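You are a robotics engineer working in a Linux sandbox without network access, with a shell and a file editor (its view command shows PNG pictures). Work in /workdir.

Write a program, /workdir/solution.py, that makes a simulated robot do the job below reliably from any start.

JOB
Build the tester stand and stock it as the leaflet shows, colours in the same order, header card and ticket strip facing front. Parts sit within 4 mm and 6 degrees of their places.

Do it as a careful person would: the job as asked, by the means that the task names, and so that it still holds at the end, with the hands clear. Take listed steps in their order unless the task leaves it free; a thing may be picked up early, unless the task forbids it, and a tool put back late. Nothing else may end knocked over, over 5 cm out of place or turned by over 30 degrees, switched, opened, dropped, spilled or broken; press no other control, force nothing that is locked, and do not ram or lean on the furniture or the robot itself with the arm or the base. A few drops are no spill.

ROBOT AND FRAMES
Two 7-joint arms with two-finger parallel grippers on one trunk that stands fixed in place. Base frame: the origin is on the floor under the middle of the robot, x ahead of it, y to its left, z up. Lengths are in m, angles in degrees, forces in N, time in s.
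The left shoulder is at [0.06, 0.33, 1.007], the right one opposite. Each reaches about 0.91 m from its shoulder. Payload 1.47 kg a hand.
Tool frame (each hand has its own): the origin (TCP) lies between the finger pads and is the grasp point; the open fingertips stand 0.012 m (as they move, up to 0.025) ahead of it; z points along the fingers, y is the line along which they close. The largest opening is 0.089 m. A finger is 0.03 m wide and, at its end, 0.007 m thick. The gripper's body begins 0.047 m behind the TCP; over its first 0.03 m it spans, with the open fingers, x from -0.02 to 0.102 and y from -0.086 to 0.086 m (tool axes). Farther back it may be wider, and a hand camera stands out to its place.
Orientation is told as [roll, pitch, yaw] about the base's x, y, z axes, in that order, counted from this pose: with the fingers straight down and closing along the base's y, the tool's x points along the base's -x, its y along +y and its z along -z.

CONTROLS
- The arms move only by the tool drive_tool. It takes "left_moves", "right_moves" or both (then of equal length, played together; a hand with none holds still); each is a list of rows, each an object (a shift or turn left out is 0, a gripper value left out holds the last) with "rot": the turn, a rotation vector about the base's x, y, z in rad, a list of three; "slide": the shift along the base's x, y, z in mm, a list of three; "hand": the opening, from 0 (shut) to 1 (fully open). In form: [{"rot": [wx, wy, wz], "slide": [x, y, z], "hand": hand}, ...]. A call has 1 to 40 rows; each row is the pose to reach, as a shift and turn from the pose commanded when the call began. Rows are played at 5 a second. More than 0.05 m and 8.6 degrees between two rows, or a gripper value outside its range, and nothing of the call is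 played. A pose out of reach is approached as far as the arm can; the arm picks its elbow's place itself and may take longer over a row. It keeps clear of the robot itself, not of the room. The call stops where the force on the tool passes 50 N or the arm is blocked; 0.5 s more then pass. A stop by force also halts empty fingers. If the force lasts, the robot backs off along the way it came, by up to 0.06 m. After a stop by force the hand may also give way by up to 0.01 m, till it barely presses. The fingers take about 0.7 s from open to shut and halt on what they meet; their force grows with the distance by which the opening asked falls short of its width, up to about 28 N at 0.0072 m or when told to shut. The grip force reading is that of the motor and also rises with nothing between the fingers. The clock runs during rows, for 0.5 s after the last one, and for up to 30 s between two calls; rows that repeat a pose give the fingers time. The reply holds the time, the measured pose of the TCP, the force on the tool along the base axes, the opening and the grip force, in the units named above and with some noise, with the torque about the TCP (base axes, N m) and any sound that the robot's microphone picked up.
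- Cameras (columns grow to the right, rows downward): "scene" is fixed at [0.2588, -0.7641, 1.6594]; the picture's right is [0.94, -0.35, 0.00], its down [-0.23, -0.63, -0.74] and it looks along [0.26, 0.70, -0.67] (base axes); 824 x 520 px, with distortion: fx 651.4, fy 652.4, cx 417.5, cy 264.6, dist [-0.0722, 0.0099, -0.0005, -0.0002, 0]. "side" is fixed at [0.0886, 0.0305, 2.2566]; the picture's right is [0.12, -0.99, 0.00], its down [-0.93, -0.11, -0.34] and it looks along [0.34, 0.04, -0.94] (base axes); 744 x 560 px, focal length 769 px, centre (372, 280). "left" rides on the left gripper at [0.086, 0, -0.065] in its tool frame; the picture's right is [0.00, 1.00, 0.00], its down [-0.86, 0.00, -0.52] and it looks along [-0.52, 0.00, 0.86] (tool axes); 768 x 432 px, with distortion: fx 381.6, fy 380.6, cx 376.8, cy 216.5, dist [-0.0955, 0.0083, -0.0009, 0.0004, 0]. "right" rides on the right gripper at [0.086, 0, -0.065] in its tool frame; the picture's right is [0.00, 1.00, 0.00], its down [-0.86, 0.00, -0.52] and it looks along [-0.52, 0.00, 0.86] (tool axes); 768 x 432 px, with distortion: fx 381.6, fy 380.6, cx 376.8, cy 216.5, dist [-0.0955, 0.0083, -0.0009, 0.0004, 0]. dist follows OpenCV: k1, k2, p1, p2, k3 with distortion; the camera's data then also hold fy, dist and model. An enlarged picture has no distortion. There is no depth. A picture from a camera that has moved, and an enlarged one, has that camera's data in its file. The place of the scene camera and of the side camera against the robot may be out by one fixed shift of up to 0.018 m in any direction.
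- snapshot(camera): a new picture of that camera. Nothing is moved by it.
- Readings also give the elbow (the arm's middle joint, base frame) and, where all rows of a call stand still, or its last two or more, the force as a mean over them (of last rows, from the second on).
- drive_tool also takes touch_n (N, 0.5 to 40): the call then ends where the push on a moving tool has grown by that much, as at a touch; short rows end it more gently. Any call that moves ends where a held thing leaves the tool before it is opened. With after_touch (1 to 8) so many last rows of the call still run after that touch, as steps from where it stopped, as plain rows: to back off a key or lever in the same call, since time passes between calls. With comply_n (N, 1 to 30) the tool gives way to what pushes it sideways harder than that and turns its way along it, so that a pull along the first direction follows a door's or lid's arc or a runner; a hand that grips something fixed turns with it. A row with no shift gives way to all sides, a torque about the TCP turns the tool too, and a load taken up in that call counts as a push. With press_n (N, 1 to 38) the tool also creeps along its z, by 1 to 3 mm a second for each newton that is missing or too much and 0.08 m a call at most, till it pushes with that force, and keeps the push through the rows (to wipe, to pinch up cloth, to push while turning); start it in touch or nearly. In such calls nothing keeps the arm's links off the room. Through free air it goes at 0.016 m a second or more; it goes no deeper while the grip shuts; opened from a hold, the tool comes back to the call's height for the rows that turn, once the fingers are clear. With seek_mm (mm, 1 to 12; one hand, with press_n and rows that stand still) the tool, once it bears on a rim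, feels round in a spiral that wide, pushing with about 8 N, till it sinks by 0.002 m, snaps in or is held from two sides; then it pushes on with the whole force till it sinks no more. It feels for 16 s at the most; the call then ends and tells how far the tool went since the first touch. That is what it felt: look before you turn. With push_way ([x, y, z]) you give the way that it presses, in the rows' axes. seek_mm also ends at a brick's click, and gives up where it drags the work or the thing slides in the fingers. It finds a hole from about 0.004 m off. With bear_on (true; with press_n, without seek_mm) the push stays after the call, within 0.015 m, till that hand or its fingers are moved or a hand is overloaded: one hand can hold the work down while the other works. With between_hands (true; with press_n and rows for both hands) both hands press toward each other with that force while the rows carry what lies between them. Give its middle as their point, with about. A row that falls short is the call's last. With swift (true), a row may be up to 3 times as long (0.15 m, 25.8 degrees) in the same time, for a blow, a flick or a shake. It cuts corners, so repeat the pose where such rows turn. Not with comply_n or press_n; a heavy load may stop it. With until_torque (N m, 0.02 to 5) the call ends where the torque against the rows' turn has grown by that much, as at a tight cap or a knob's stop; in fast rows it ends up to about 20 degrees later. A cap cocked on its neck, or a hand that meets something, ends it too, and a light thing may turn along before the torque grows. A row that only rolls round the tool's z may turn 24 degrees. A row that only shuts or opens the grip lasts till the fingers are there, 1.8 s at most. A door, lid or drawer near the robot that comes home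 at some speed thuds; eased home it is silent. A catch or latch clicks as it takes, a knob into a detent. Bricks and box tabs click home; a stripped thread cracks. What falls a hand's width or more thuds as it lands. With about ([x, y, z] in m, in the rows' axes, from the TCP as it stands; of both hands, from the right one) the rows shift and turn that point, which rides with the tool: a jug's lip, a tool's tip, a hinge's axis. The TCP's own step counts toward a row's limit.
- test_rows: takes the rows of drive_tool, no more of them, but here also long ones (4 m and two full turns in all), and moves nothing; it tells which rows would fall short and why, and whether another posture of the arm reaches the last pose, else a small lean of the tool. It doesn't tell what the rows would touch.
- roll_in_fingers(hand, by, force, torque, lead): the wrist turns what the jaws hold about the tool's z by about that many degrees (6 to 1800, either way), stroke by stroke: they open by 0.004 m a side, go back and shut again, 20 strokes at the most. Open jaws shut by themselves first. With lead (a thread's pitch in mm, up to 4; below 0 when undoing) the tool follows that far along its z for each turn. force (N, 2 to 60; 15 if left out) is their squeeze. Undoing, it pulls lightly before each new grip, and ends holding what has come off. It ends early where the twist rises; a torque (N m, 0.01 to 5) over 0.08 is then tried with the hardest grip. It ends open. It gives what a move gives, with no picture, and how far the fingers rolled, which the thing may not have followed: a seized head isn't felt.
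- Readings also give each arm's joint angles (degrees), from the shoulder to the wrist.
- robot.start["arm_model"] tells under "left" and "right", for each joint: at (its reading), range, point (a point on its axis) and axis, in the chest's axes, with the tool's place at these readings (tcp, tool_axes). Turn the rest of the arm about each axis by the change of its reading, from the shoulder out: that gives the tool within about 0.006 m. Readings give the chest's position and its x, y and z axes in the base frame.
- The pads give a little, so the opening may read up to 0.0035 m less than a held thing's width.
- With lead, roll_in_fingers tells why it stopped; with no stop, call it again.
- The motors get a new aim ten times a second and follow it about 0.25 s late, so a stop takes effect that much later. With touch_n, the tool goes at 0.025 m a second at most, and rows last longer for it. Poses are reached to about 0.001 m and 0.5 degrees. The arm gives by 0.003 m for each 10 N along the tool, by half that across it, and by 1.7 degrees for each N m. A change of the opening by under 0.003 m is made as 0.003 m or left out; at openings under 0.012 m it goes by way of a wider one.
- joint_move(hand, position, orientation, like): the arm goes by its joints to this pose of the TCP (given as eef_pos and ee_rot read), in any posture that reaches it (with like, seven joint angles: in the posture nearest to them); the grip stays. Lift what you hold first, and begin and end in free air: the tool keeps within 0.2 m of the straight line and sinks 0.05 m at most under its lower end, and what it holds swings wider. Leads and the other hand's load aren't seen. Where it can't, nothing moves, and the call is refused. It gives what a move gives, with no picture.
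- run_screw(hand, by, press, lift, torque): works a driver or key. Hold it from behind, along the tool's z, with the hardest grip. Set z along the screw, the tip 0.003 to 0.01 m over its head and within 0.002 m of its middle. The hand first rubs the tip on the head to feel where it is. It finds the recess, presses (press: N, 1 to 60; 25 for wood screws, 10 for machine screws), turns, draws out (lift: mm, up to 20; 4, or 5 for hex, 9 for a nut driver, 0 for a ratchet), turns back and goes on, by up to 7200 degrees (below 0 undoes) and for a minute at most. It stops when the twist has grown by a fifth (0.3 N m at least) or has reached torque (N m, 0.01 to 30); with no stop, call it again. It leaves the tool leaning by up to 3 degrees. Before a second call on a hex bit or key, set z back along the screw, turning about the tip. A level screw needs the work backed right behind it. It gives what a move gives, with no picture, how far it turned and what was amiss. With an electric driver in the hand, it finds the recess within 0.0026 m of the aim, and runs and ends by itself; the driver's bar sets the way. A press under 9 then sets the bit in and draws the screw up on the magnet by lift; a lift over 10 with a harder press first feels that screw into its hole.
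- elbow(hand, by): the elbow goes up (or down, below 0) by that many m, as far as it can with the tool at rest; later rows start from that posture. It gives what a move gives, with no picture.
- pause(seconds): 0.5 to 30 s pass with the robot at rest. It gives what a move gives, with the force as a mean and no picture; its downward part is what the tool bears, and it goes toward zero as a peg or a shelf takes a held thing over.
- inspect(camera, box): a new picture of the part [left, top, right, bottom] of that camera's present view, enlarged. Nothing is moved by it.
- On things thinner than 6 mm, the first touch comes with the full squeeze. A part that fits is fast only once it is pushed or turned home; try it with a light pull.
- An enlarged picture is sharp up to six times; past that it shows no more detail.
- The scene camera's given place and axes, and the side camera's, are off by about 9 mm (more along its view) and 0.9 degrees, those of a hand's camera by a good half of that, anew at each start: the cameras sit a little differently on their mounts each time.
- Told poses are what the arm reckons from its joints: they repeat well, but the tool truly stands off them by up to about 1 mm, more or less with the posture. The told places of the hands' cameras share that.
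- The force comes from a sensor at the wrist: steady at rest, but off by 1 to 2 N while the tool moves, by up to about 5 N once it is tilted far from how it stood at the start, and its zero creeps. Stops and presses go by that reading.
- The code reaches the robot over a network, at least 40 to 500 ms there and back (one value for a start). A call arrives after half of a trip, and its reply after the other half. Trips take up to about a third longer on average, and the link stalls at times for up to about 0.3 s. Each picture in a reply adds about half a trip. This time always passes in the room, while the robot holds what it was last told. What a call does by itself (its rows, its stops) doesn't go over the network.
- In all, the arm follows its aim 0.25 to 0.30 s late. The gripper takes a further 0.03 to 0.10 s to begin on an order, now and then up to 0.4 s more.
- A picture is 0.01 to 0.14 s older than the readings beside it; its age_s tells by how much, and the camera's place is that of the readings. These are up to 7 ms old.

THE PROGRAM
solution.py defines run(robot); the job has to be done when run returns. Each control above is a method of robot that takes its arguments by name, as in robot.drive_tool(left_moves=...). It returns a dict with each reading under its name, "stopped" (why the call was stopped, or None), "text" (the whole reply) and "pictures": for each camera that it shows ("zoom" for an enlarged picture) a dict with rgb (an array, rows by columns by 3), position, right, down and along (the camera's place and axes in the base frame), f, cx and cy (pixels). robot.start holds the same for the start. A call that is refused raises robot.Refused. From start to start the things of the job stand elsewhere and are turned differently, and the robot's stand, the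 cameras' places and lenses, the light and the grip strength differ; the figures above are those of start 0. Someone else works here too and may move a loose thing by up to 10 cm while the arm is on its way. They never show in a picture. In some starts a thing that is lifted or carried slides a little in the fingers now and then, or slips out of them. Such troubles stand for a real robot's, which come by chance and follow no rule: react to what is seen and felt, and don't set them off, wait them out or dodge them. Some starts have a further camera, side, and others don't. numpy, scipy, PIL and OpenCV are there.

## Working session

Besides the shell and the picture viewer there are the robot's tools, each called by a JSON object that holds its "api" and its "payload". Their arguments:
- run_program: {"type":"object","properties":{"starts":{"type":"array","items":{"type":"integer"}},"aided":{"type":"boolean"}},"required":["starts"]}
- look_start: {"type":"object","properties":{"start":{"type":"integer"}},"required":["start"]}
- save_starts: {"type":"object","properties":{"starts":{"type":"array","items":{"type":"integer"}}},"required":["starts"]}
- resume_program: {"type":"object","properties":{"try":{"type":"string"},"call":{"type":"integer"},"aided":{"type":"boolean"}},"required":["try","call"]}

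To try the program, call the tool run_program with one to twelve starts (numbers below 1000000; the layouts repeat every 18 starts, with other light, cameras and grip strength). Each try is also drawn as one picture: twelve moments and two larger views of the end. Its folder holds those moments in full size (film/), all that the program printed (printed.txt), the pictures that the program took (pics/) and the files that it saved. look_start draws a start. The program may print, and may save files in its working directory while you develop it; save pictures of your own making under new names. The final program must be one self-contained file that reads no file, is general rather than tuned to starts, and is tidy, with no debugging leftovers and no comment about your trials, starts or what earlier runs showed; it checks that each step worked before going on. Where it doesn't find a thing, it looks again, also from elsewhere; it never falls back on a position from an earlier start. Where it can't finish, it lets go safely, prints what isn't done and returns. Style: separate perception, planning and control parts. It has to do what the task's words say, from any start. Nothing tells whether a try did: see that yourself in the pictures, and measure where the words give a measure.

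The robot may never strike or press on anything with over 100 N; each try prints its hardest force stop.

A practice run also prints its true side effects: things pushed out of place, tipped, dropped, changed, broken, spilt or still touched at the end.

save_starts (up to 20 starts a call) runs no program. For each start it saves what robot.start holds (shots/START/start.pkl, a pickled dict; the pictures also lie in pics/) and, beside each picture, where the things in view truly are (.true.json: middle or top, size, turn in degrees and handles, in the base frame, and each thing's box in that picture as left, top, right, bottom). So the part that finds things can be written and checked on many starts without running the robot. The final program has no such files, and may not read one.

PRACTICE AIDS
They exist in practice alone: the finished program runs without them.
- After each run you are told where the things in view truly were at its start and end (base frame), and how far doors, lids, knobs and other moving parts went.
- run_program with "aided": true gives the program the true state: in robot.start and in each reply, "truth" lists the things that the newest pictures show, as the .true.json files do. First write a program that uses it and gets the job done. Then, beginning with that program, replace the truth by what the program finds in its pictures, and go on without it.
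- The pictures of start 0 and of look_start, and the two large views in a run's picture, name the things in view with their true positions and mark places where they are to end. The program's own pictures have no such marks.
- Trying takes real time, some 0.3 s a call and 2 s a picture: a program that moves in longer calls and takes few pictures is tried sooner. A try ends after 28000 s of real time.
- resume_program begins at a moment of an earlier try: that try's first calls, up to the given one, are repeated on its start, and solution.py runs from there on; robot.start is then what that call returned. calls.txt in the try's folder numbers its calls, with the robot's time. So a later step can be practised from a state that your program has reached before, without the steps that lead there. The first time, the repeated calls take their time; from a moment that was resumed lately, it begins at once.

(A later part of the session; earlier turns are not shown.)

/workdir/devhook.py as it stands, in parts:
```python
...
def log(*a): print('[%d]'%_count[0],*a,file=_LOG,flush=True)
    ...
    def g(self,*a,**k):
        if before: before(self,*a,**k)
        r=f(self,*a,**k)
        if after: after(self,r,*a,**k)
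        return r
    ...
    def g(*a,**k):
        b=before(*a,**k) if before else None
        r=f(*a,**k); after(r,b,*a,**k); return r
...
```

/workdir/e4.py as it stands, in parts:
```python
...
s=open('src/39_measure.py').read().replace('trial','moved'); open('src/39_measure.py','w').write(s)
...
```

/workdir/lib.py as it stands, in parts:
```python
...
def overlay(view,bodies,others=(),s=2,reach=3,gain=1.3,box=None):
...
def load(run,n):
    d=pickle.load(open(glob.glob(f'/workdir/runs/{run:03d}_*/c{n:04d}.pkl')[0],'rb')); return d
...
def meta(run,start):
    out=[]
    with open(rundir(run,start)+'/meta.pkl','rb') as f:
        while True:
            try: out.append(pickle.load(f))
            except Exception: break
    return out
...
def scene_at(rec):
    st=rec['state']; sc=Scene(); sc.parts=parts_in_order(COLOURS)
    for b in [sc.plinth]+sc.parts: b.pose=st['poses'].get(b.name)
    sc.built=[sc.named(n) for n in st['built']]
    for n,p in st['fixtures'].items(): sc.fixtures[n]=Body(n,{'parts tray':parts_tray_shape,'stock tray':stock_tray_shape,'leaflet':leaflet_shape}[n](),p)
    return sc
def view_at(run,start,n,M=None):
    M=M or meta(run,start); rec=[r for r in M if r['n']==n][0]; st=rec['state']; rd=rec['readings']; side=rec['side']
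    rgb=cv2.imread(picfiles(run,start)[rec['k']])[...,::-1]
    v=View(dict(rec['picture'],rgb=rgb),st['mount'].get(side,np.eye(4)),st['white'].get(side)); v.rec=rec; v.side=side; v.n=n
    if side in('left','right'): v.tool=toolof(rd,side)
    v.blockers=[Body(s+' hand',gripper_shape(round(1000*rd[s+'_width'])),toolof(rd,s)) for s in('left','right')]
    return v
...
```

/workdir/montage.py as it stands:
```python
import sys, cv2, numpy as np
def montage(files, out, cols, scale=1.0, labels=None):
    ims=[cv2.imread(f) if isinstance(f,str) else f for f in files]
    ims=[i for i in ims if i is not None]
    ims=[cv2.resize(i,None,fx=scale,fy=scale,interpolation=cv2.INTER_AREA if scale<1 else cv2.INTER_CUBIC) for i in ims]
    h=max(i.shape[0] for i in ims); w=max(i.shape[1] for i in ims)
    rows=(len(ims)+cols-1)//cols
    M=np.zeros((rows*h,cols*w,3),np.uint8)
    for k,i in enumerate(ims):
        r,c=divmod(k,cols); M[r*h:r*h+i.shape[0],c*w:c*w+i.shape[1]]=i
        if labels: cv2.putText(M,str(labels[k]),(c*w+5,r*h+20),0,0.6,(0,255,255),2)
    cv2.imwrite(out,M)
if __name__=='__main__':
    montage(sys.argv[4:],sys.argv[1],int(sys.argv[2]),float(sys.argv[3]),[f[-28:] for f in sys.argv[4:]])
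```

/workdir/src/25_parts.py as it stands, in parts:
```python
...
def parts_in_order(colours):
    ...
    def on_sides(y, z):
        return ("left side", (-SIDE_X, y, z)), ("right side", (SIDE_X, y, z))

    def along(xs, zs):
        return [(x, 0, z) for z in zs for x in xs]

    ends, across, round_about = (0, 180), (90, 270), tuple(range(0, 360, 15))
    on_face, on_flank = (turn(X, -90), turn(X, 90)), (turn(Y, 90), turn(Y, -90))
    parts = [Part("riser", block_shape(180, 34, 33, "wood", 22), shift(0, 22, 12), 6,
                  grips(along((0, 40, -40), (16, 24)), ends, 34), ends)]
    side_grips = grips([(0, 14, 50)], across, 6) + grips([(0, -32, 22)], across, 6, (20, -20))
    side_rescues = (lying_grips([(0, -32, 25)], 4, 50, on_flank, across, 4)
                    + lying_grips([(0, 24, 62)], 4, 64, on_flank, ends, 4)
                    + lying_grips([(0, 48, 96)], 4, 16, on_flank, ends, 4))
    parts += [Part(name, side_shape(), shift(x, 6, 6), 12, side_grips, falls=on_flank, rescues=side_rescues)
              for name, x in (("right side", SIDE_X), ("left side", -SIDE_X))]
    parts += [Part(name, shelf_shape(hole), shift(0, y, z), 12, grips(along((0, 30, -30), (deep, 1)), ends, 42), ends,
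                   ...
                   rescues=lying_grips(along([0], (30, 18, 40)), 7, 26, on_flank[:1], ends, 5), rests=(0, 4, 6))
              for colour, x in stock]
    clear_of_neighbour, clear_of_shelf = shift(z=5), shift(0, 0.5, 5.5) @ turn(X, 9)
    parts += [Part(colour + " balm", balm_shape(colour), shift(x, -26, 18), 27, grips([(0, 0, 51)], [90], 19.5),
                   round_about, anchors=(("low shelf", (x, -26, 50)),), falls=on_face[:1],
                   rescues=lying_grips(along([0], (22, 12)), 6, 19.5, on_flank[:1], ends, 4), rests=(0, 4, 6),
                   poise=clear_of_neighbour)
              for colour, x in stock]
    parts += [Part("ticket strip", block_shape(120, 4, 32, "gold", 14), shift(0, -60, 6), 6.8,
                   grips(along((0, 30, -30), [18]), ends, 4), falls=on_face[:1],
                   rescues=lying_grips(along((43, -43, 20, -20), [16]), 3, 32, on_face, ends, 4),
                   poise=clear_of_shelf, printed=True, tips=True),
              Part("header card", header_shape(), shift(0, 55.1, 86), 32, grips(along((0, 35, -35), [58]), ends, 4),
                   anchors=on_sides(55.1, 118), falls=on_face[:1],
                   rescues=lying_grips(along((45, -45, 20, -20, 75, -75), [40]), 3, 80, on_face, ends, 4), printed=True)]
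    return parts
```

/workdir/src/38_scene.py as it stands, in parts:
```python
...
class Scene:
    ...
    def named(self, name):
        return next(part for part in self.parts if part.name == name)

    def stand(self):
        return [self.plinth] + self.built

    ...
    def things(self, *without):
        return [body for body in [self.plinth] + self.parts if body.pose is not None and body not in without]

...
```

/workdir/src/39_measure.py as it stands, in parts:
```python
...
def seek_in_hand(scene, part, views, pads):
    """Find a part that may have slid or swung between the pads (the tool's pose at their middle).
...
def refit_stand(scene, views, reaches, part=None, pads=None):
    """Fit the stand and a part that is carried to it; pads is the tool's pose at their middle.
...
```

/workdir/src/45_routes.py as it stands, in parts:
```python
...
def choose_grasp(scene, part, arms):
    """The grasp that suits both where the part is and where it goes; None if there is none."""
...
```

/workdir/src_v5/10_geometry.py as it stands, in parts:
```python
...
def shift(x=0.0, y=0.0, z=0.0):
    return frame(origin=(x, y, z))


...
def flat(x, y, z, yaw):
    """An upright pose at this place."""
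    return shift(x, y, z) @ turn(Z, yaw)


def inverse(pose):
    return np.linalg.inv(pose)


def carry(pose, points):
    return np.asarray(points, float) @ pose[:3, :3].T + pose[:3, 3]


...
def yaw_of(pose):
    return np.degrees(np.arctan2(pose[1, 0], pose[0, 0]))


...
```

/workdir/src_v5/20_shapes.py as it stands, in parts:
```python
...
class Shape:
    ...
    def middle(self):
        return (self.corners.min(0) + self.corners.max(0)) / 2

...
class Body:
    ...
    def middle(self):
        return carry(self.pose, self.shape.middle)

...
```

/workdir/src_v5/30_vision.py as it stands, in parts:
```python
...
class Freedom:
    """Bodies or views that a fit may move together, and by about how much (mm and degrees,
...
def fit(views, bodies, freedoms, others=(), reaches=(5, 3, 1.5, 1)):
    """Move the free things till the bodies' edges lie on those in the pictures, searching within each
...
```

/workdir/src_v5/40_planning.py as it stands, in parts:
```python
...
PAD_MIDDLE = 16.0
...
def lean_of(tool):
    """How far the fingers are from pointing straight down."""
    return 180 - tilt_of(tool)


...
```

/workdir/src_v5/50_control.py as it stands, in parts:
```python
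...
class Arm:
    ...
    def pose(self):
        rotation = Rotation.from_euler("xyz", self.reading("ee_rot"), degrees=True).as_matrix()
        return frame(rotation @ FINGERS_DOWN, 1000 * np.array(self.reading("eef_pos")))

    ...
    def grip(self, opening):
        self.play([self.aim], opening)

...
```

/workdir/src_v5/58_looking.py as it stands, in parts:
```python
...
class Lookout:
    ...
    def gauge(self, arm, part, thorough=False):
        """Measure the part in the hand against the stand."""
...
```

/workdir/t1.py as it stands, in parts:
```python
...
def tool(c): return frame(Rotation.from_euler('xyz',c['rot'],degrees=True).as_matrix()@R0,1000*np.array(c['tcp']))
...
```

View /workdir/view/a.png

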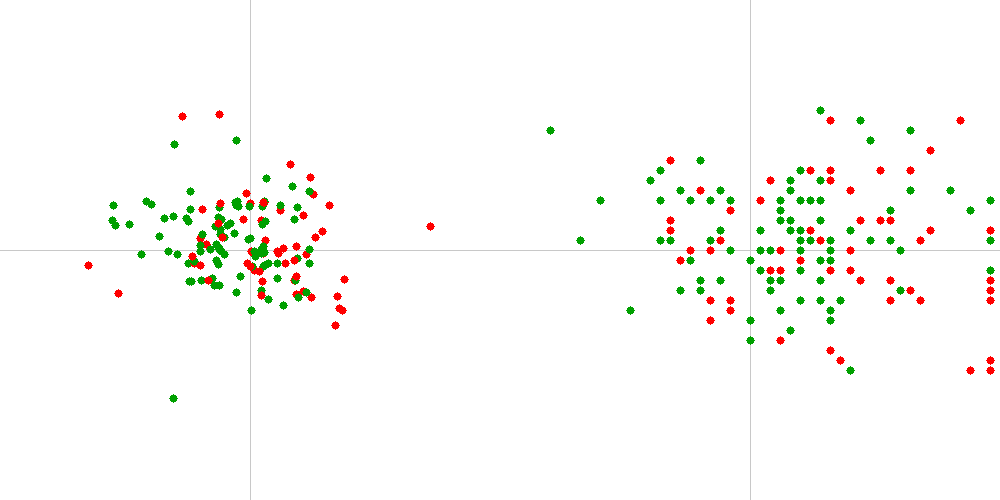

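```bash
cd /workdir; python3 - <<'E'
from lib import *
import json
for t in json.load(open(glob.glob('shots/0/pics/*left.true.json')[0]))['things']:
    if 'riser' in t['name'] or 'plinth' in t['name']: print(t)
M=meta(31,125); ims=[]
for n in (87,88,96,97):
    v=view_at(31,125,n,M); later=[r for r in M if r['n']>n and 'k' not in r]; sc=scene_at(later[0])
    p=sc.named('riser'); im=overlay(v,[p,sc.plinth],s=1,gain=1.4); print(im.shape)
    ims.append(cv2.resize(im,None,fx=760/im.shape[1],fy=760/im.shape[1]))
montage(ims,'view/a.png',2,1.0,[87,88,96,97])
E
```

```text
{'name': 'stand plinth', 'centre': [0.645, 0.16, 0.749], 'size': [0.24, 0.14, 0.018], 'yaw': 31.0, 'tilt': 0, 'foot_top_z': [0.74, 0.758], 'box': [237, 179, 451, 369]}
{'name': 'riser block', 'centre': [0.551, 0.443, 0.76], 'size': [0.18, 0.034, 0.033], 'yaw': -91.0, 'tilt': 0, 'foot_top_z': [0.744, 0.777], 'box': [529, 205, 710, 252]}
(432, 768, 3)
(435, 768, 3)
(432, 768, 3)
(435, 768, 3)
```

View /workdir/view/a.png

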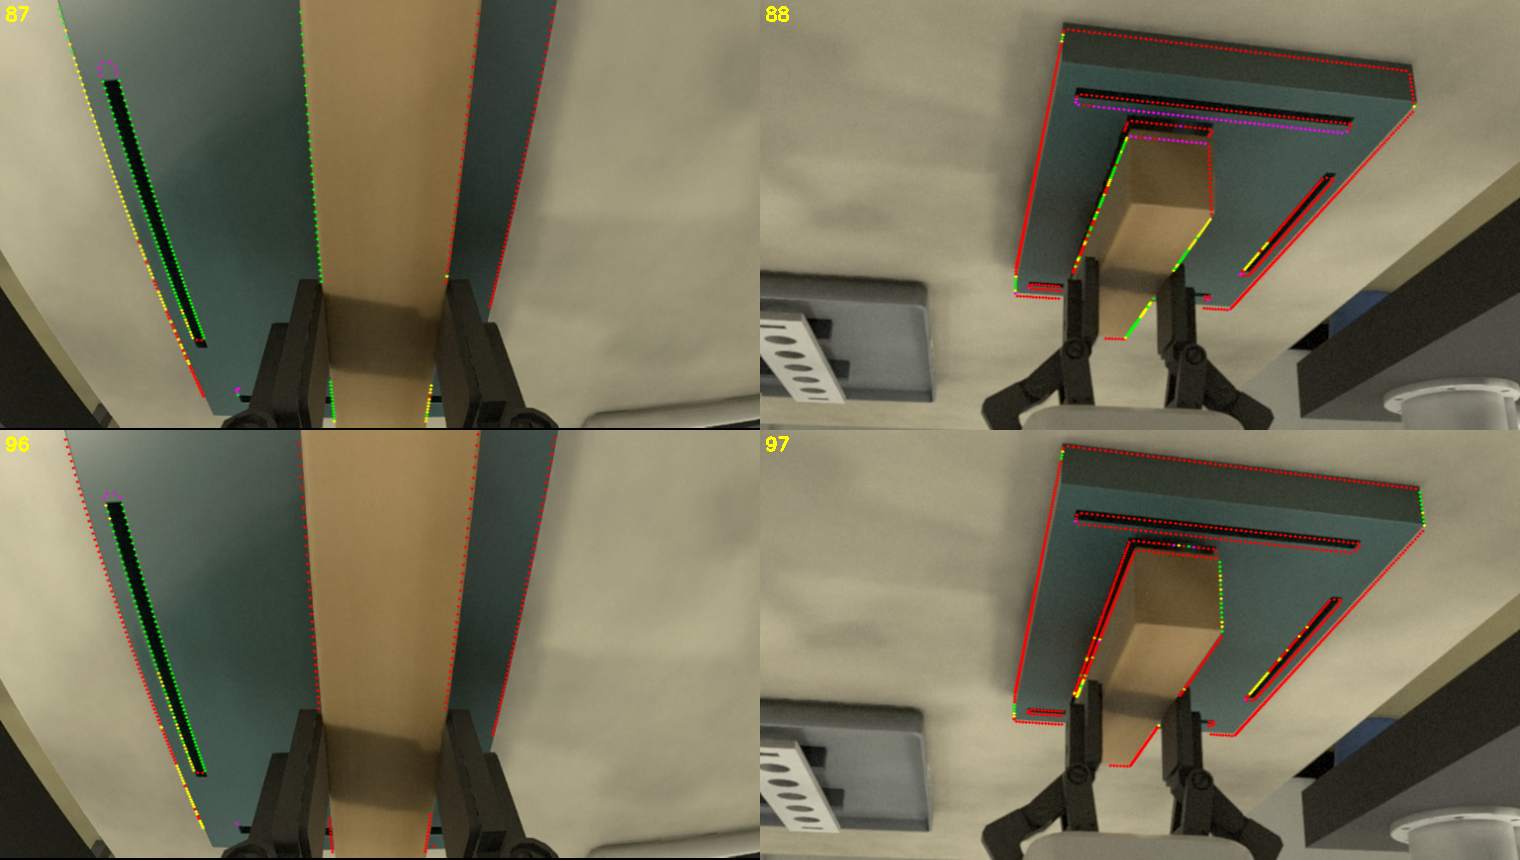

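```bash
cd /workdir; sed -n '/^def visible_edges/,$p' src/30_vision.py; cat > t50.py <<'E'
from lib import *
run,st,n,name=int(sys.argv[1]),int(sys.argv[2]),int(sys.argv[3]),sys.argv[4]
M=meta(run,st)
def six(p): return '[%.1f %.1f %.1f|%.1f %.1f %.1f]'%(*p[:3,3],*np.degrees(Rotation.from_matrix(p[:3,:3]).as_rotvec()))
for seekit,R in ((0,[(3,1.5,1)]),(0,[(8,),(5,),(3,),(1.5,),(1,)]),(0,[(8,5,3,1.5,1)]),(1,[(8,5,3,1.5,1)]),(1,[(3,1.5,1)])):
    V=[view_at(run,st,k,M) for k in (n-1,n)]; sc=scene_at(V[0].rec); part=sc.named(name); pads=V[0].tool@shift(z=PAD_MIDDLE)
    p0,s0,v0=part.pose,sc.plinth.pose,V[1].pose
    if seekit: seek_in_hand(sc,part,V,pads); print('seek',six(inverse(p0)@part.pose))
    for r in R:
        sh=refit_stand(sc,V,r,part,pads)
        print(seekit,r,'part',six(inverse(p0)@part.pose),'stand',six(inverse(s0)@sc.plinth.pose),'view',six(inverse(v0)@V[1].pose),'%.2f %.2f'%(sh[name],sh['plinth']))
E
python3 t50.py 31 125 88 riser
```

```text
def visible_edges(view, body, others):
    """The body's edge points that this view shows: (points, outward normals in the picture, cues)."""
    eye = carry(inverse(body.pose), view.eye)
    point, tangent, face, wall, cue, rim = body.shape.edges_seen_from(eye).transpose(1, 0, 2)
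    sight = unit(eye - point)
    facing, walling = (sight * face).sum(1), (sight * wall).sum(1)
    is_rim = rim[:, 0] > 0
    keep = np.where(is_rim, facing > 0.1, facing * walling < 0)
    rotation = body.pose[:3, :3]
    world = carry(body.pose, point)
    pixels = view.project(world)
    along = unit(view.project(world + 0.1 * tangent @ rotation.T) - pixels)
    normal = along[:, ::-1] * (1, -1)
    outward = np.where(is_rim[:, None], wall, face + wall)
    normal *= np.sign(((view.project(world + 0.1 * outward @ rotation.T) - pixels) * normal).sum(1))[:, None]
    wall_width = ((view.project(world - rim * face @ rotation.T) - pixels) * normal).sum(1)
    keep &= ~(is_rim & (walling > 0) & (wall_width > 0.6) & (wall_width < 2.5))
    keep &= view.within(pixels, 4) & (np.abs((sight * tangent).sum(1)) < 0.97)
    keep[keep] = unhidden(view.eye, world[keep], [body], -0.7)
    keep[keep] = unhidden(view.eye, world[keep], [other for other in others + view.blockers if other.name != body.name])
    return world[keep], normal[keep], cue[keep]


def find_edges(view, points, normals, cues, reach):
    """How many pixels along its normal each edge point is seen from where it is expected
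    (NaN where no edge with the right cue lies within reach, given in mm)."""
    scale = view.scale_at(points)[:, None]
    stride = np.maximum(1, scale / 2.5)
    reach = np.maximum(2, reach * scale / stride)
    steps = np.arange(-np.ceil(reach.max()) - 4, np.ceil(reach.max()) + 4.1, 0.5)
    normals = (normals * stride)[:, None]
    lines = view.project(points)[:, None] + steps[None, :, None] * normals
    across = normals[..., ::-1] * (1, -1)
    profiles = sum(sample(view.rgb, lines + side * across) for side in (-1, 0, 1)) / 3
    level = np.einsum("nsc,nc->ns", np.log(profiles + 8), cues)
    drop = -gaussian_filter1d(level, 2.2, axis=1, order=1) * 5.5
    peak = (drop >= np.roll(drop, 1, 1)) & (drop > np.roll(drop, -1, 1)) & (drop > 0.09) & (np.abs(steps) <= reach)
    merit = np.where(peak, np.sqrt(np.abs(drop)) / (1 + (steps / reach) ** 2), 0)
    best, rows = merit.argmax(1), np.arange(len(points))
    best = np.clip(best, 6, len(steps) - 7)

    # The cue picks the edge; its exact place is the steepest change of the plain colours.
    change = unit(profiles[rows, best + 3] - profiles[rows, best - 3])
    slope = gaussian_filter1d(np.einsum("nsc,nc->ns", profiles, change), 1.6, axis=1, order=1)
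    near = best[:, None] + np.arange(-3, 4)
    top = near[rows, slope[rows[:, None], near].argmax(1)]
    before, here, after = (slope[rows, top + k] for k in (-1, 0, 1))
    fraction = np.clip(0.5 * (before - after) / np.minimum(before - 2 * here + after, -1e-6), -1, 1)
    return np.where(merit.max(1) > 0, (steps[top] + 0.5 * fraction) * stride[:, 0], np.nan)


class Freedom:
    """Bodies or views that a fit may move together, and by about how much (mm and degrees,
    along and about the axes of the anchor; without one, of each thing's own pose)."""

    def __init__(self, things, slide=(0, 0, 0), rotate=(0, 0, 0), anchor=None):
        self.things, self.anchor = list(things), anchor
        self.spread = np.r_[np.broadcast_to(slide, 3), np.radians(np.broadcast_to(rotate, 3))]
        self.moved = np.zeros(6)

    def axes_of(self, thing):
        return thing.pose if self.anchor is None else self.anchor

    def columns(self, thing, points, gradient):
        axes = self.axes_of(thing)
        lever = np.cross(points - axes[:3, 3], gradient)
        return np.c_[gradient @ axes[:3, :3], lever @ axes[:3, :3]] * self.spread

    def move(self, step):
        self.moved += step
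        step = step * self.spread
        for thing in self.things:
            axes = self.axes_of(thing)
            thing.pose = twisted(thing.pose, axes[:3, :3] @ step[:3], axes[:3, :3] @ step[3:], axes[:3, 3])


class Match:
    """Edge points of a body, and the lines in a view on which they were seen."""

    def __init__(self, view, body, others, reach):
        self.view, self.body = view, body
        points, self.normals, cues = visible_edges(view, body, others)
        self.local, self.scale = carry(inverse(body.pose), points), view.scale_at(points)
        self.seen = self.place_of(points) + (find_edges(view, points, self.normals, cues, reach) if len(points) else 0)
        self.noise = np.hypot(0.5, 0.15 * self.scale)

    def place_of(self, points):
        return (self.view.project(points) * self.normals).sum(1)

    def errors(self):
        return np.nan_to_num(self.seen - self.place_of(carry(self.body.pose, self.local)), nan=1e3)

    def equations(self, freedoms, tolerance):
        """Weighted rows and errors for one step of a fit; errors beyond the tolerance (mm) count little."""
        points, errors = carry(self.body.pose, self.local), self.errors()
        gradient = np.stack([self.place_of(points + 0.01 * axis) for axis in (X, Y, Z)], 1)
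        gradient = 100 * (gradient - self.place_of(points)[:, None])
        rows = np.zeros((len(points), len(freedoms), 6))
        for k, freedom in enumerate(freedoms):
            for thing, sign in ((self.body, 1), (self.view, -1)):
                if thing in freedom.things:
                    rows[:, k] += freedom.columns(thing, points, sign * gradient)
        weight = 0.4 / self.noise / (1 + (errors / np.maximum(tolerance * self.scale, 1.2 * self.noise)) ** 2)
        return rows.reshape(len(points), 6 * len(freedoms)) * weight[:, None], errors * weight


def fit(views, bodies, freedoms, others=(), reaches=(5, 3, 1.5, 1)):
    """Move the free things till the bodies' edges lie on those in the pictures, searching within each
    of the reaches (mm) in turn. Returns for each body's name the share of its visible edge points that match."""
    everything = list(bodies) + [other for other in others if other.name not in {body.name for body in bodies}]
    for reach in reaches:
        matches = [Match(view, body, everything, reach) for view, body in itertools.product(views, bodies)]
        matches = [match for match in matches if len(match.local)]
        for tolerance in np.array([0.6, 0.3, 0.2]) * reach:
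            matrix, pull = np.eye(6 * len(freedoms)), -np.concatenate([freedom.moved for freedom in freedoms])
            for match in matches:
                rows, errors = match.equations(freedoms, tolerance)
                matrix, pull = matrix + rows.T @ rows, pull + rows.T @ errors
            for freedom, step in zip(freedoms, np.linalg.solve(matrix, pull).reshape(-1, 6)):
                freedom.move(step)
    hits = {body.name: [np.zeros(12)] for body in bodies}
    for match in matches:
        hits[match.body.name].append(np.abs(match.errors()) < 2 * match.noise)
    return {name: np.concatenate(found).mean() for name, found in hits.items()}


0 (3, 1.5, 1) part [0.6 0.0 -0.0|-0.1 -1.1 -0.0] stand [-0.2 -0.1 0.0|0.0 0.0 0.0] view [-0.3 0.4 -2.2|-0.0 0.1 0.1] 0.79 0.85
0 (8,) part [-0.4 0.4 -0.3|0.7 -1.1 -0.0] stand [-0.4 -0.7 0.0|0.0 0.0 0.0] view [-1.2 2.8 -5.2|0.2 0.1 0.2] 0.81 0.84
0 (5,) part [-0.2 0.5 -0.4|1.0 -1.2 -0.0] stand [-0.1 -1.0 0.0|0.0 0.0 -0.1] view [-2.1 3.3 -6.5|0.3 0.2 0.3] 0.83 0.95
0 (3,) part [0.3 0.5 -0.4|1.2 -1.3 0.0] stand [0.0 -1.1 0.0|0.0 0.0 -0.1] view [-2.1 3.3 -6.7|0.3 0.2 0.4] 0.81 0.95
0 (1.5,) part [0.3 0.6 -0.4|1.2 -1.3 0.0] stand [0.0 -1.1 0.0|0.0 0.0 -0.1] view [-2.1 3.3 -6.8|0.3 0.2 0.4] 0.82 0.95
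0 (1,) part [-0.1 0.5 -0.4|1.2 -1.3 -0.0] stand [0.0 -1.1 0.0|0.0 0.0 -0.1] view [-2.4 3.3 -6.9|0.3 0.3 0.4] 0.68 0.95
0 (8, 5, 3, 1.5, 1) part [-4.9 0.1 -0.7|0.1 -1.1 -0.0] stand [-3.9 -0.6 0.0|0.0 0.0 -0.1] view [-2.1 3.4 -3.3|0.1 0.1 0.3] 0.64 0.90
seek [0.0 0.6 -0.3|0.0 -1.0 -0.0]
1 (8, 5, 3, 1.5, 1) part [-5.7 0.5 -0.6|0.1 -1.2 -0.0] stand [-4.9 -0.1 0.0|0.0 0.0 -0.1] view [-2.3 3.2 -2.5|0.0 0.0 0.2] 0.64 0.90
seek [0.0 0.6 -0.3|0.0 -1.0 -0.0]
1 (3, 1.5, 1) part [0.6 0.5 -0.0|-0.1 -1.1 -0.0] stand [-0.2 0.3 0.0|0.0 0.0 0.0] view [-0.8 0.5 -2.4|0.0 0.1 0.1] 0.77 0.85
```

```bash
cd /workdir; grep calibrated runs/031_start125/log.txt; cat > t51.py <<'E'
from lib import *
import re
def six(p): return '[%.1f %.1f %.1f|%.1f %.1f %.1f]'%(*p[:3,3],*np.degrees(Rotation.from_matrix(p[:3,:3]).as_rotvec()))
for d in sorted(glob.glob('runs/03[01]_start*')):
    run,st=int(d[5:8]),int(d.split('start')[1]); M=meta(run,st); out=[]
    txt=open(d+'/log.txt').read()
    for name in ('riser','high shelf','red bottle'):
        m=re.search(r'\[(\d+)\]   gauge '+name,txt)
        if not m: continue
        n=int(m[1]); V=[view_at(run,st,k,M) for k in (n-1,n)]; sc=scene_at(V[0].rec)
        T=[t for r in M if r['n'] in (n-1,n) for t in r['truth'] if 'plinth' in t['name']][0]
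        v0=V[1].pose; s0=sc.plinth.pose
        part=sc.named(name)
        sh=fit([V[1]],sc.stand(),[Freedom([V[1]],6,0.6)],sc.things(),(8,5,3,1.5,1))
        out.append('%s %s %.2f e%.1f'%(V[1].side[0],six(inverse(v0)@V[1].pose),sh['plinth'],np.linalg.norm(s0[:2,3]-1000*np.array(T['centre'][:2]))))
    print(st,' '.join(out))
E
python3 t51.py
```

```text
[26] calibrated ['[-3.1 -3.0 5.6|-0.3 0.2 -0.2]', '[-5.1 3.5 0.6|0.6 0.2 -0.1]'] table 739.89
[35] calibrated ['[-3.1 -2.3 5.0|-0.2 0.2 -0.2]', '[-5.0 4.4 0.0|0.7 0.2 -0.0]'] table 740.56
[35] calibrated ['[-3.3 -2.6 5.0|-0.3 0.3 -0.2]', '[-4.8 3.8 0.4|0.7 0.2 -0.1]'] table 740.56
110 r [-1.4 -0.3 -3.0|-0.1 0.1 0.2] 0.97 e0.6 r [-0.1 -0.8 -0.3|-0.0 -0.1 -0.0] 0.60 e0.8 l [-1.0 -0.8 -0.2|-0.2 0.0 0.0] 0.63 e1.2
111 r [-1.5 -1.4 -1.9|-0.2 0.1 0.2] 0.97 e3.5 r [0.4 -2.0 -1.5|-0.3 0.1 0.0] 0.95 e1.6 l [-1.4 -0.7 -0.5|-0.2 0.1 0.0] 0.63 e0.5
112 r [-2.8 1.7 -0.7|0.0 0.1 -0.1] 0.97 e0.9 r [-1.4 1.5 0.5|-0.0 0.0 -0.2] 0.89 e0.5 l [1.3 -0.5 1.8|-0.3 -0.2 0.1] 0.61 e0.2
113 r [-1.3 -0.2 -2.2|0.1 0.0 -0.0] 0.93 e0.5 r [-0.5 -1.3 1.2|-0.2 -0.0 -0.1] 0.60 e0.3 l [-0.8 -0.1 -0.3|-0.2 -0.1 -0.0] 0.61 e1.1
114 r [-0.2 0.4 -1.3|-0.0 -0.1 -0.1] 0.95 e1.5 r [0.6 0.3 -1.2|-0.1 -0.0 -0.2] 0.53 e0.6 l [-0.7 -0.6 -0.6|-0.6 0.2 0.3] 0.61 e1.0
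115 r [-1.0 -0.8 -3.3|-0.1 0.0 -0.0] 0.96 e0.6 r [-0.5 -0.3 -1.9|-0.1 0.0 -0.0] 0.90 e1.3 l [-1.9 0.1 -1.0|0.0 0.1 -0.0] 0.63 e1.8
116 r [-1.7 1.5 -1.3|0.0 0.1 0.1] 0.98 e0.6 r [-0.2 0.3 0.4|-0.0 0.0 -0.1] 0.95 e0.3 l [0.4 -0.2 0.6|-0.1 -0.1 -0.1] 0.64 e1.1
117 r [-0.8 1.1 -1.3|0.1 0.1 0.2] 0.98 e1.9 r [0.7 0.6 -1.9|0.1 0.1 0.2] 0.91 e0.7 l [-1.7 -2.0 -1.4|-0.3 0.3 0.2] 0.62 e0.7
120 r [-1.4 -0.4 -2.5|-0.0 0.1 0.1] 0.95 e0.6 r [-0.8 -0.3 -0.9|-0.1 0.1 0.0] 0.90 e0.3 l [-1.1 1.1 -0.1|-0.1 0.1 0.0] 0.63 e1.5
121 r [-1.1 1.3 -1.5|0.2 0.2 0.1] 0.97 e1.1 r [0.6 0.4 -1.4|0.1 -0.0 -0.0] 0.60 e1.1 l [-0.6 -0.5 -0.4|-0.2 0.1 0.0] 0.62 e0.9
122 r [-1.3 0.4 -2.3|-0.0 0.1 0.1] 0.97 e0.8 r [-1.0 0.6 -1.2|-0.0 0.1 0.0] 0.90 e0.5 l [0.0 0.3 0.5|-0.1 -0.1 -0.2] 0.62 e0.7
123 r [-2.2 0.1 -2.6|-0.0 0.2 0.1] 0.97 e0.8 r [-0.5 -0.8 -0.0|-0.1 0.1 0.0] 0.63 e1.0 l [-0.2 0.2 -0.3|-0.0 0.0 0.0] 0.70 e0.2
124 r [-1.2 0.4 -3.1|-0.1 0.1 0.2] 0.96 e1.0 r [-0.3 0.7 -2.3|-0.1 0.0 0.0] 0.91 e1.3 l [-0.8 -1.2 0.7|-0.2 -0.0 -0.1] 0.62 e0.3
125 r [-4.5 3.2 -7.1|0.3 0.3 0.3] 0.94 e0.6 r [-1.3 1.1 -1.3|0.1 0.3 0.1] 0.70 e0.3 l [-1.5 0.6 -0.9|0.0 0.1 -0.0] 0.73 e0.7
126 r [-2.4 1.2 -1.3|0.0 0.2 0.1] 0.96 e0.9 r [-1.6 0.6 -0.1|-0.0 0.1 0.0] 0.91 e0.5 l [0.0 0.2 0.3|0.0 -0.0 -0.0] 0.61 e1.1
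127 r [-0.9 0.7 -2.5|0.1 0.1 0.0] 0.98 e1.1 r [-0.6 0.2 -1.9|0.1 0.0 0.0] 0.82 e1.7 l [-0.3 -0.1 -0.8|-0.1 0.1 -0.0] 0.66 e2.1
```

```bash
cd /workdir; cat > t52.py <<'E'
from lib import *
import re
from multiprocessing import Pool
def refit(scene, views, reaches, part, pads, ps, pv, pz):
    stand = scene.stand()
    freedoms = [Freedom(stand, (ps, ps, 0), (0, 0, 2), anchor=scene.plinth.pose)]
    freedoms += [Freedom([views[0]], 0.5, 0.1)] + [Freedom([view], pv, 0.3) for view in views[1:]]
    freedoms += [Freedom([scene.named(name)], (0.3, 0.3, 0.1), 0.2) for name, _ in part.anchors]
    freedoms += [Freedom([part], (5, 0.3, pz), (0.25, 5, 0.2), anchor=pads)]
    return fit(views, stand + [part], freedoms, scene.things(), reaches)
OPTS=[(5,1.5,5),(2,1.5,5),(1,1.5,5),(2,3,5),(1,3,5),(5,0.7,5),(1,0.7,5)]
def work(d):
    run,st=int(d[5:8]),int(d.split('start')[1]); M=meta(run,st); out=[]
    txt=open(d+'/log.txt').read()
    for name,key in (('riser','riser'),('ticket strip','strip'),('header card','header')):
        for m in list(re.finditer(r'\[(\d+)\]   gauge(\*?) '+name,txt))[:4]:
            n=int(m[1]); TT=[t for r in M if r['n'] in (n-1,n) for t in r['truth']]
            tp=[t for t in TT if 'plinth' in t['name']]; tr=[t for t in TT if key in t['name']]
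            if not tp or not tr: continue
            true=1000*(np.array(tr[0]['centre'])-tp[0]['centre']); row=[]
            V=[view_at(run,st,k,M) for k in (n-1,n)]; P=[v.pose for v in V]
            for o in OPTS:
                for v,p in zip(V,P): v.pose=p
                sc=scene_at(V[0].rec); part=sc.named(name); pads=V[0].tool@shift(z=PAD_MIDDLE)
                refit(sc,V,(8,5,3,1.5,1) if m[2] else (3,1.5,1),part,pads,*o)
                row.append(np.r_[part.middle()-sc.plinth.middle()-true, sc.plinth.middle()-1000*np.array(tp[0]['centre'])])
            out.append((name,run,st,n,V[0].side,np.array(row)))
    return out
if __name__=='__main__':
    R=sum(Pool(4).map(work,sorted(glob.glob('runs/029_start*')+glob.glob('runs/03*_start*'))),[])
    pickle.dump(R,open('t52.pkl','wb'))
    for name in ('riser','ticket strip','header card'):
        A=np.array([r[5] for r in R if r[0]==name]); print(name,len(A))
        for k,o in enumerate(OPTS): print('  ',o,'rel mean',A[:,k,:3].mean(0),'sd',A[:,k,:3].std(0),'max',np.abs(A[:,k,:3]).max(0),'stand sd',A[:,k,3:5].std(0),np.abs(A[:,k,3:5]).max(0))
E
nproc; time python3 t52.py
```

```text
2
riser 57
   (5, 1.5, 5) rel mean [0.03 0.48 0.26] sd [0.5  0.48 0.54] max [1.08 2.57 1.88] stand sd [0.58 1.38] [1.42 4.37]
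   (2, 1.5, 5) rel mean [0.03 0.48 0.26] sd [0.51 0.48 0.54] max [1.08 2.59 1.87] stand sd [0.58 1.29] [1.42 4.08]
   (1, 1.5, 5) rel mean [0.03 0.48 0.26] sd [0.5  0.49 0.54] max [1.08 2.66 1.87] stand sd [0.58 1.15] [1.4  4.01]
   (2, 3, 5) rel mean [0.   0.54 0.25] sd [0.5  0.54 0.55] max [1.11 2.84 1.9 ] stand sd [0.58 1.12] [1.38 4.19]
   (1, 3, 5) rel mean [0.   0.54 0.25] sd [0.5  0.54 0.55] max [1.11 2.86 1.91] stand sd [0.58 1.13] [1.38 3.92]
   (5, 0.7, 5) rel mean [0.1  0.33 0.29] sd [0.51 0.44 0.53] max [1.15 2.01 1.59] stand sd [0.59 1.66] [1.51 7.  ]
   (1, 0.7, 5) rel mean [0.1  0.34 0.29] sd [0.5  0.39 0.51] max [1.15 1.37 1.39] stand sd [0.59 1.25] [1.49 4.42]
ticket strip 52
   (5, 1.5, 5) rel mean [ 0.12 -0.46 -0.3 ] sd [0.7  0.57 0.71] max [2.14 2.01 1.73] stand sd [0.84 0.8 ] [1.89 2.43]
   (2, 1.5, 5) rel mean [ 0.12 -0.46 -0.3 ] sd [0.7  0.57 0.71] max [2.12 2.01 1.73] stand sd [0.84 0.8 ] [1.89 2.43]
   (1, 1.5, 5) rel mean [ 0.11 -0.46 -0.3 ] sd [0.7  0.57 0.71] max [2.1  2.01 1.75] stand sd [0.83 0.78] [1.87 2.42]
   (2, 3, 5) rel mean [ 0.11 -0.47 -0.3 ] sd [0.71 0.57 0.7 ] max [2.2  2.   1.76] stand sd [0.85 0.85] [1.88 2.55]
   (1, 3, 5) rel mean [ 0.11 -0.47 -0.3 ] sd [0.7  0.56 0.7 ] max [2.15 2.   1.77] stand sd [0.83 0.82] [1.87 2.52]
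   (5, 0.7, 5) rel mean [ 0.12 -0.44 -0.29] sd [0.71 0.58 0.72] max [2.11 2.03 1.71] stand sd [0.84 0.7 ] [1.9  2.14]
   (1, 0.7, 5) rel mean [ 0.11 -0.45 -0.29] sd [0.7  0.59 0.72] max [2.11 2.04 1.69] stand sd [0.82 0.7 ] [1.88 2.18]
header card 47
   (5, 1.5, 5) rel mean [-0.02  0.22  0.42] sd [0.53 0.71 0.75] max [1.49 1.74 4.36] stand sd [0.66 0.69] [1.64 1.24]
   (2, 1.5, 5) rel mean [-0.03  0.23  0.41] sd [0.53 0.71 0.72] max [1.49 1.74 4.16] stand sd [0.65 0.68] [1.65 1.23]
   (1, 1.5, 5) rel mean [-0.05  0.25  0.4 ] sd [0.53 0.7  0.7 ] max [1.5  1.73 3.96] stand sd [0.65 0.66] [1.67 1.21]
   (2, 3, 5) rel mean [-0.04  0.27  0.45] sd [0.53 0.74 0.73] max [1.53 1.82 4.2 ] stand sd [0.66 0.65] [1.67 1.24]
   (1, 3, 5) rel mean [-0.06  0.29  0.43] sd [0.53 0.73 0.71] max [1.53 1.82 4.04] stand sd [0.65 0.63] [1.69 1.22]
   (5, 0.7, 5) rel mean [0.   0.15 0.3 ] sd [0.54 0.75 0.73] max [1.42 2.6  4.12] stand sd [0.66 0.79] [1.68 1.82]
   (1, 0.7, 5) rel mean [-0.04  0.18  0.27] sd [0.53 0.75 0.7 ] max [1.44 2.59 3.85] stand sd [0.65 0.73] [1.58 1.6 ]
real	3m58.640s
user	7m51.240s
sys	0m0.578s
```

```bash
cd /workdir; sed -i 's/^OPTS=.*/OPTS=[(5,1.5,5),(1.5,1,5)]/; s/Pool(4)/Pool(2)/; s/,(.header card.,.header.)):/):/; s/for name in (.riser.,.ticket strip.,.header card.)/for name in ("riser","ticket strip")/' t52.py; cp src/25_parts.py /tmp/p.py; sed -i 's/block_shape(180, 34/block_shape(179.2, 34/; s/block_shape(120, 4/block_shape(119.2, 4/' src/25_parts.py; time python3 t52.py; cp /tmp/p.py src/25_parts.py
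```

```text
riser 57
   (5, 1.5, 5) rel mean [-0.01  0.29  0.22] sd [0.49 0.45 0.52] max [1.09 2.17 1.87] stand sd [0.57 1.29] [1.4  4.47]
   (1.5, 1, 5) rel mean [0.03 0.23 0.23] sd [0.49 0.43 0.51] max [1.05 1.91 1.69] stand sd [0.57 1.35] [1.43 4.65]
ticket strip 52
   (5, 1.5, 5) rel mean [ 0.11 -0.08 -0.3 ] sd [0.71 0.58 0.71] max [2.1  1.69 1.81] stand sd [0.85 0.81] [1.89 2.43]
   (1.5, 1, 5) rel mean [ 0.11 -0.07 -0.3 ] sd [0.71 0.57 0.71] max [2.08 1.62 1.78] stand sd [0.84 0.75] [1.89 2.29]
real	0m38.705s
user	1m14.384s
sys	0m0.292s
```

```bash
cd /workdir; sed -n 17,217p src/20_shapes.py
```

```text
class Shape:
    """Convex solids (for hiding and clearance), the edges by which a camera measures them, and for
    finding them: skin (points and their areas as normals, by colour) and halo (points just outside)."""

    SPACING = 2.0

    def __init__(self, colour=None):
        self.colour = colour
        self.solids, self.corner_sets, self.barrels, self.skin = [], [], [], {}
        self.colours = set()
        self.edges = np.zeros((0, 6, 3))
        self.halo = np.zeros((0, 3, 3))

    @cached_property
    def corners(self):
        return np.vstack(self.corner_sets)

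    @cached_property
    def middle(self):
        return (self.corners.min(0) + self.corners.max(0)) / 2

    @cached_property
    def sizes(self):
        return np.ptp(self.corners, axis=0)

    @property
    def stands_on_edge(self):
        return self.sizes[:2].min() < 8

    @cached_property
    def radius(self):
        return np.linalg.norm(self.corners - self.middle, axis=1).max()

    @cached_property
    def wires(self):
        """Points along the edges of the solids, for measuring clearances."""
        points = []
        for corners in self.corner_sets:
            box = [(k, k | bit) for k in range(8) for bit in (1, 2, 4) if not k & bit]
            for a, b in box if len(corners) == 8 else [(k, k + 12) for k in range(12)]:
                points.append(np.linspace(corners[a], corners[b], 2 + int(np.linalg.norm(corners[b] - corners[a]) / 6)))
        return np.vstack(points)

    def box(self, low, high, pose=np.eye(4)):
        normals = np.vstack([np.eye(3), -np.eye(3)]) @ pose[:3, :3].T
        self.solids.append((normals, np.r_[high, np.negative(low)] + normals @ pose[:3, 3]))
        self.corner_sets.append(carry(pose, list(itertools.product(*zip(low, high)))))

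    def cylinder(self, radius, low, high, colour):
        around = ring(12)
        self.solids.append((np.vstack([around, Z, -Z]), np.r_[[radius] * 12, high, -low]))
        self.corner_sets.append(np.vstack([around * radius + low * Z, around * radius + high * Z]))
        if colour == self.colour:
            self.barrels.append((radius, low, high))
        around, lean = ring(8), 0.42 * np.cross(Z, ring(8))
        heights = spots(low, high, 16)
        for z in heights:
            self.paint(colour, radius * around + z * Z, around * 0.79 * radius * (high - low) / len(heights))
            self.halo = np.concatenate([self.halo, rows_of((radius + 4) * around + z * Z, around + lean, around - lean)])

    def paint(self, colour, points, area):
        self.colours.add(colour)
        patch = rows_of(np.reshape(points, (-1, 3)), area)
        self.skin[colour] = np.concatenate([self.skin.get(colour, np.zeros((0, 2, 3))), patch])

    def painted_box(self, low, high, pitch):
        self.box(low, high)
        lines = [spots(a, b, pitch) for a, b in zip(low, high)]
        for axis, (level, sign) in itertools.product(range(3), ((low, -1), (high, 1))):
            points = list(itertools.product(*lines[:axis], [level[axis]], *lines[axis + 1:]))
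            area = np.delete(np.subtract(high, low), axis).prod() / len(points)
            self.paint(self.colour, points, sign * area * np.eye(3)[axis])

    def _add(self, points, tangent, face, wall, cue, rim):
        """An edge lies between a face and a wall. A rim (the wall's height) counts whenever its
        face is seen; other edges count only where they are part of the outline."""
        edges = rows_of(points, tangent, face, wall, CUES[cue], np.full(3, rim))
        self.edges = np.concatenate([self.edges, edges])
        if cue == self.colour:
            point, _, face, wall = edges[len(edges) % 12 // 2::12, :4].transpose(1, 0, 2)
            halo = rows_of(point + 2 * wall, face, -face) if rim else rows_of(point + 3.5 * (face + wall), face, wall)
            self.halo = np.concatenate([self.halo, halo])

    def line(self, a, b, face, wall, cue, rim=0.0):
        a, b = np.array(a, float), np.array(b, float)
        length = np.linalg.norm(b - a)
        inset = min(1.5, length / 3)
        steps = np.linspace(inset, length - inset, max(2, int(length / self.SPACING)))[:, None]
        self._add(a + steps * unit(b - a), unit(b - a), face, wall, cue, rim)

    def loop(self, points, face, cue, rim=0.0):
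        """The edges round a face, which lies to the left of them when seen from outside."""
        for a, b in zip(points, np.roll(points, -1, 0)):
            self.line(a, b, face, unit(np.cross(np.subtract(b, a), face)), cue, rim)

    def opening(self, xs, ys, z, depth):
        self.loop([(xs[0], ys[0], z), (xs[0], ys[1], z), (xs[1], ys[1], z), (xs[1], ys[0], z)], Z, "white", depth)

    def circle(self, centre, radius, face, cue, depth=0.0):
        """The end of a cylinder or, with a depth, the rim of a hole."""
        out = ring(int(2 * np.pi * radius / 1.5))
        self._add(centre + radius * out, np.cross(Z, out), face, -out if depth else out, cue, depth)

    def band(self, radius, z, away):
        """The line round a cylinder where the shape's colour ends; it is absent toward away."""
        out = ring(int(2 * np.pi * radius / 1.5))
        edges = rows_of(radius * out + z * Z, np.cross(Z, out), out, away, CUES[self.colour], np.full(3, 1e-3))
        self.edges = np.concatenate([self.edges, edges])

    def prism(self, outline, through):
        """All outline edges of a polygon that is drawn out along a vector."""
        outline, through = np.array(outline, float), np.array(through, float)
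        self.loop(outline + through, unit(through), self.colour)
        self.loop(outline[::-1], -unit(through), self.colour)
        walls = unit(np.cross(np.roll(outline, -1, 0) - outline, through))
        for corner, before, after in zip(outline, np.roll(walls, 1, 0), walls):
            if np.cross(before, after) @ through > 0:
                self.line(corner, corner + through, before, after, self.colour)

    def edges_seen_from(self, eye):
        """The edges, with the outlines of the round parts as they appear from this point."""
        found = [self.edges]
        away = np.hypot(eye[0], eye[1])
        for (radius, low, high), sign in itertools.product(self.barrels, (-1, 1)):
            if away > radius + 4:
                heights = np.arange(low + 1.5, high - 1, self.SPACING)[:, None]
                angle = np.arctan2(eye[1], eye[0]) + sign * np.arccos(radius / away)
                out = np.array([np.cos(angle), np.sin(angle), 0])
                lean = 0.3 * np.cross(Z, out)
                found.append(rows_of(radius * out + heights * Z, Z, out + lean, out - lean, CUES[self.colour], np.zeros(3)))
        return np.concatenate(found)

    def gap_to(self, points):
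        """How far these points are outside the shape (a low estimate; below 0 inside)."""
        return np.min([(points @ normals.T - limits).max(-1) for normals, limits in self.solids], 0)

    def first_hits(self, eye, rays, margin):
        """At what multiple of its length each ray from the eye enters the shape (infinite if it misses)."""
        hits = np.full(len(rays), np.inf)
        for normals, limits in self.solids:
            room = limits + margin - normals @ eye
            if room.min() > 0:
                continue
            rate = rays @ normals.T
            at = room / np.where(np.abs(rate) < 1e-9, 1e-9, rate)
            enter = np.where(rate <= -1e-9, at, 0).max(1)
            leave = np.where(rate > -1e-9, at, np.inf).min(1)
            hits = np.where(enter < leave, np.minimum(hits, enter), hits)
        return hits


class Body:
    """A shape at a pose."""

    def __init__(self, name, shape, pose):
        self.name, self.shape, self.pose = name, shape, pose

    def at(self, pose):
        return Body(self.name, self.shape, pose)

    def corners(self):
        return carry(self.pose, self.shape.corners)

    def middle(self):
        return carry(self.pose, self.shape.middle)

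    def top(self):
        return self.corners()[:, 2].max()

    def gap_to(self, others, enough=15.0):
        """The least distance to any of the others (below 0 if they overlap), as far as it is under enough."""
        gap, middle = enough, self.middle()
        for other in others:
            if np.linalg.norm(other.middle() - middle) < self.shape.radius + other.shape.radius + gap:
                for solid, wired in ((self, other), (other, self)):
                    points = carry(inverse(solid.pose) @ wired.pose, wired.shape.wires)
                    corners = solid.shape.corners
                    points = points[((points > corners.min(0) - enough) & (points < corners.max(0) + enough)).all(1)]
                    if len(points):
                        gap = min(gap, solid.shape.gap_to(points).min())
        return gap


def free_lengths(eye, sights, bodies, margin):
    """How far these sight lines (unit vectors) run from the eye before they meet one of the bodies."""
    lengths = np.full(len(sights), np.inf)
    for body in bodies:
        offset = body.middle() - eye
        near = offset @ offset - np.maximum(sights @ offset, 0) ** 2 < (body.shape.radius + 3) ** 2
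        if near.any():
            back = inverse(body.pose)
            hits = body.shape.first_hits(carry(back, eye), sights[near] @ back[:3, :3].T, margin)
            lengths[near] = np.minimum(lengths[near], hits)
    return lengths


def unhidden(eye, points, bodies, margin=1.5):
    """Which of the points are seen from the eye, past the bodies."""
    return free_lengths(eye, unit(points - eye), bodies, margin) >= np.linalg.norm(points - eye, axis=1)
```

```bash
cd /workdir; cat > t53.py <<'E'
from lib import *
import time
class A:
    def __init__(s,sign): s.sign=sign; s.shoulder=np.array([60.,330*sign,1007.]); s.side='left' if sign>0 else 'right'
arms=[A(1),A(-1)]
if __name__=='__main__':
  M=meta(31,125); rec=[r for r in M if r['n']==570][0]; sc=scene_at(rec); p=sc.named('blue balm')
  print(sc.fixtures['stock tray'].pose[:3,3],yaw_of(sc.fixtures['stock tray'].pose),sc.named('ticket strip').pose[:3,3],yaw_of(sc.named('ticket strip').pose))
  t=time.time(); print(choose_grasp(sc,p,arms),time.time()-t)
  sc.fixtures['stock tray'].pose=flat(622,-336,sc.table,-96); sc.named('ticket strip').pose=flat(622,-336,sc.table+4,-96)
  print(carry(inverse(sc.fixtures['stock tray'].pose),p.middle()))
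  t=time.time(); g=choose_grasp(sc,p,arms); print(g and (g.grip.cost,g.opening,lean_of(g.pose@g.approach)),time.time()-t)
  ims=[]
  for n in (551,555,565,567):
    try: v=view_at(31,125,n,M)
    except Exception as e: print(n,e); continue
    ims.append((255*(v.rgb[...,::-1]/255)**(1/1.4)).astype(np.uint8))
  montage(ims,'view/a.png',2,1.0,[551,555,565,567])
E
python3 t53.py; sed -n 1,28p src/40_planning.py
```

```text
[ 627.17 -324.44  740.56] -89.63100272330652 [ 619.14 -334.95  744.29] -95.92592797833007
# ======================================================================================
# Planning: reach, paths and grasps
# ======================================================================================

FINGERS_DOWN = np.diag([-1.0, 1.0, -1.0])
FULL_OPENING = 88.8
CAMERA_PLACE = np.array([86.0, 0.0, -65.0])
SIGHT_ANGLE = 25.0
EASY_STRETCH, FULL_STRETCH = 620.0, 641.0
FULL_WINDING = 164.0
MARGIN = 15.0
LIFT, STRAIGHT_IN = 26.0, 40.0
CRUISE = 105.0
PAD_MIDDLE = 16.0
MOST_LEAN = 50.0
STAND_OFF = shift(z=-75)


def tool_pose(place, yaw, pitch=0.0, roll=0.0):
    """Fingers down, turned by yaw; pitch swings the fingertips away from the camera's side."""
    return flat(*place, yaw) @ turn(Y, -pitch) @ turn(X, roll) @ frame(FINGERS_DOWN)


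def lean_of(tool):
    """How far the fingers are from pointing straight down."""
    return 180 - tilt_of(tool)

Traceback (most recent call last):
  File "/workdir/t53.py", line 9, in <module>
    t=time.time(); print(choose_grasp(sc,p,arms),time.time()-t)
                         ~~~~~~~~~~~~^^^^^^^^^^^
  File "/workdir/src/45_routes.py", line 130, in choose_grasp
    poses = [part.pose @ turn(Z, angle) for angle in part.turns]
             ~~~~~~~~~~^~~~~~~~~~~~~~~~
ValueError: matmul: Input operand 0 does not have enough dimensions (has 0, gufunc core with signature (n?,k),(k,m?)->(n?,m?) requires 1)
```

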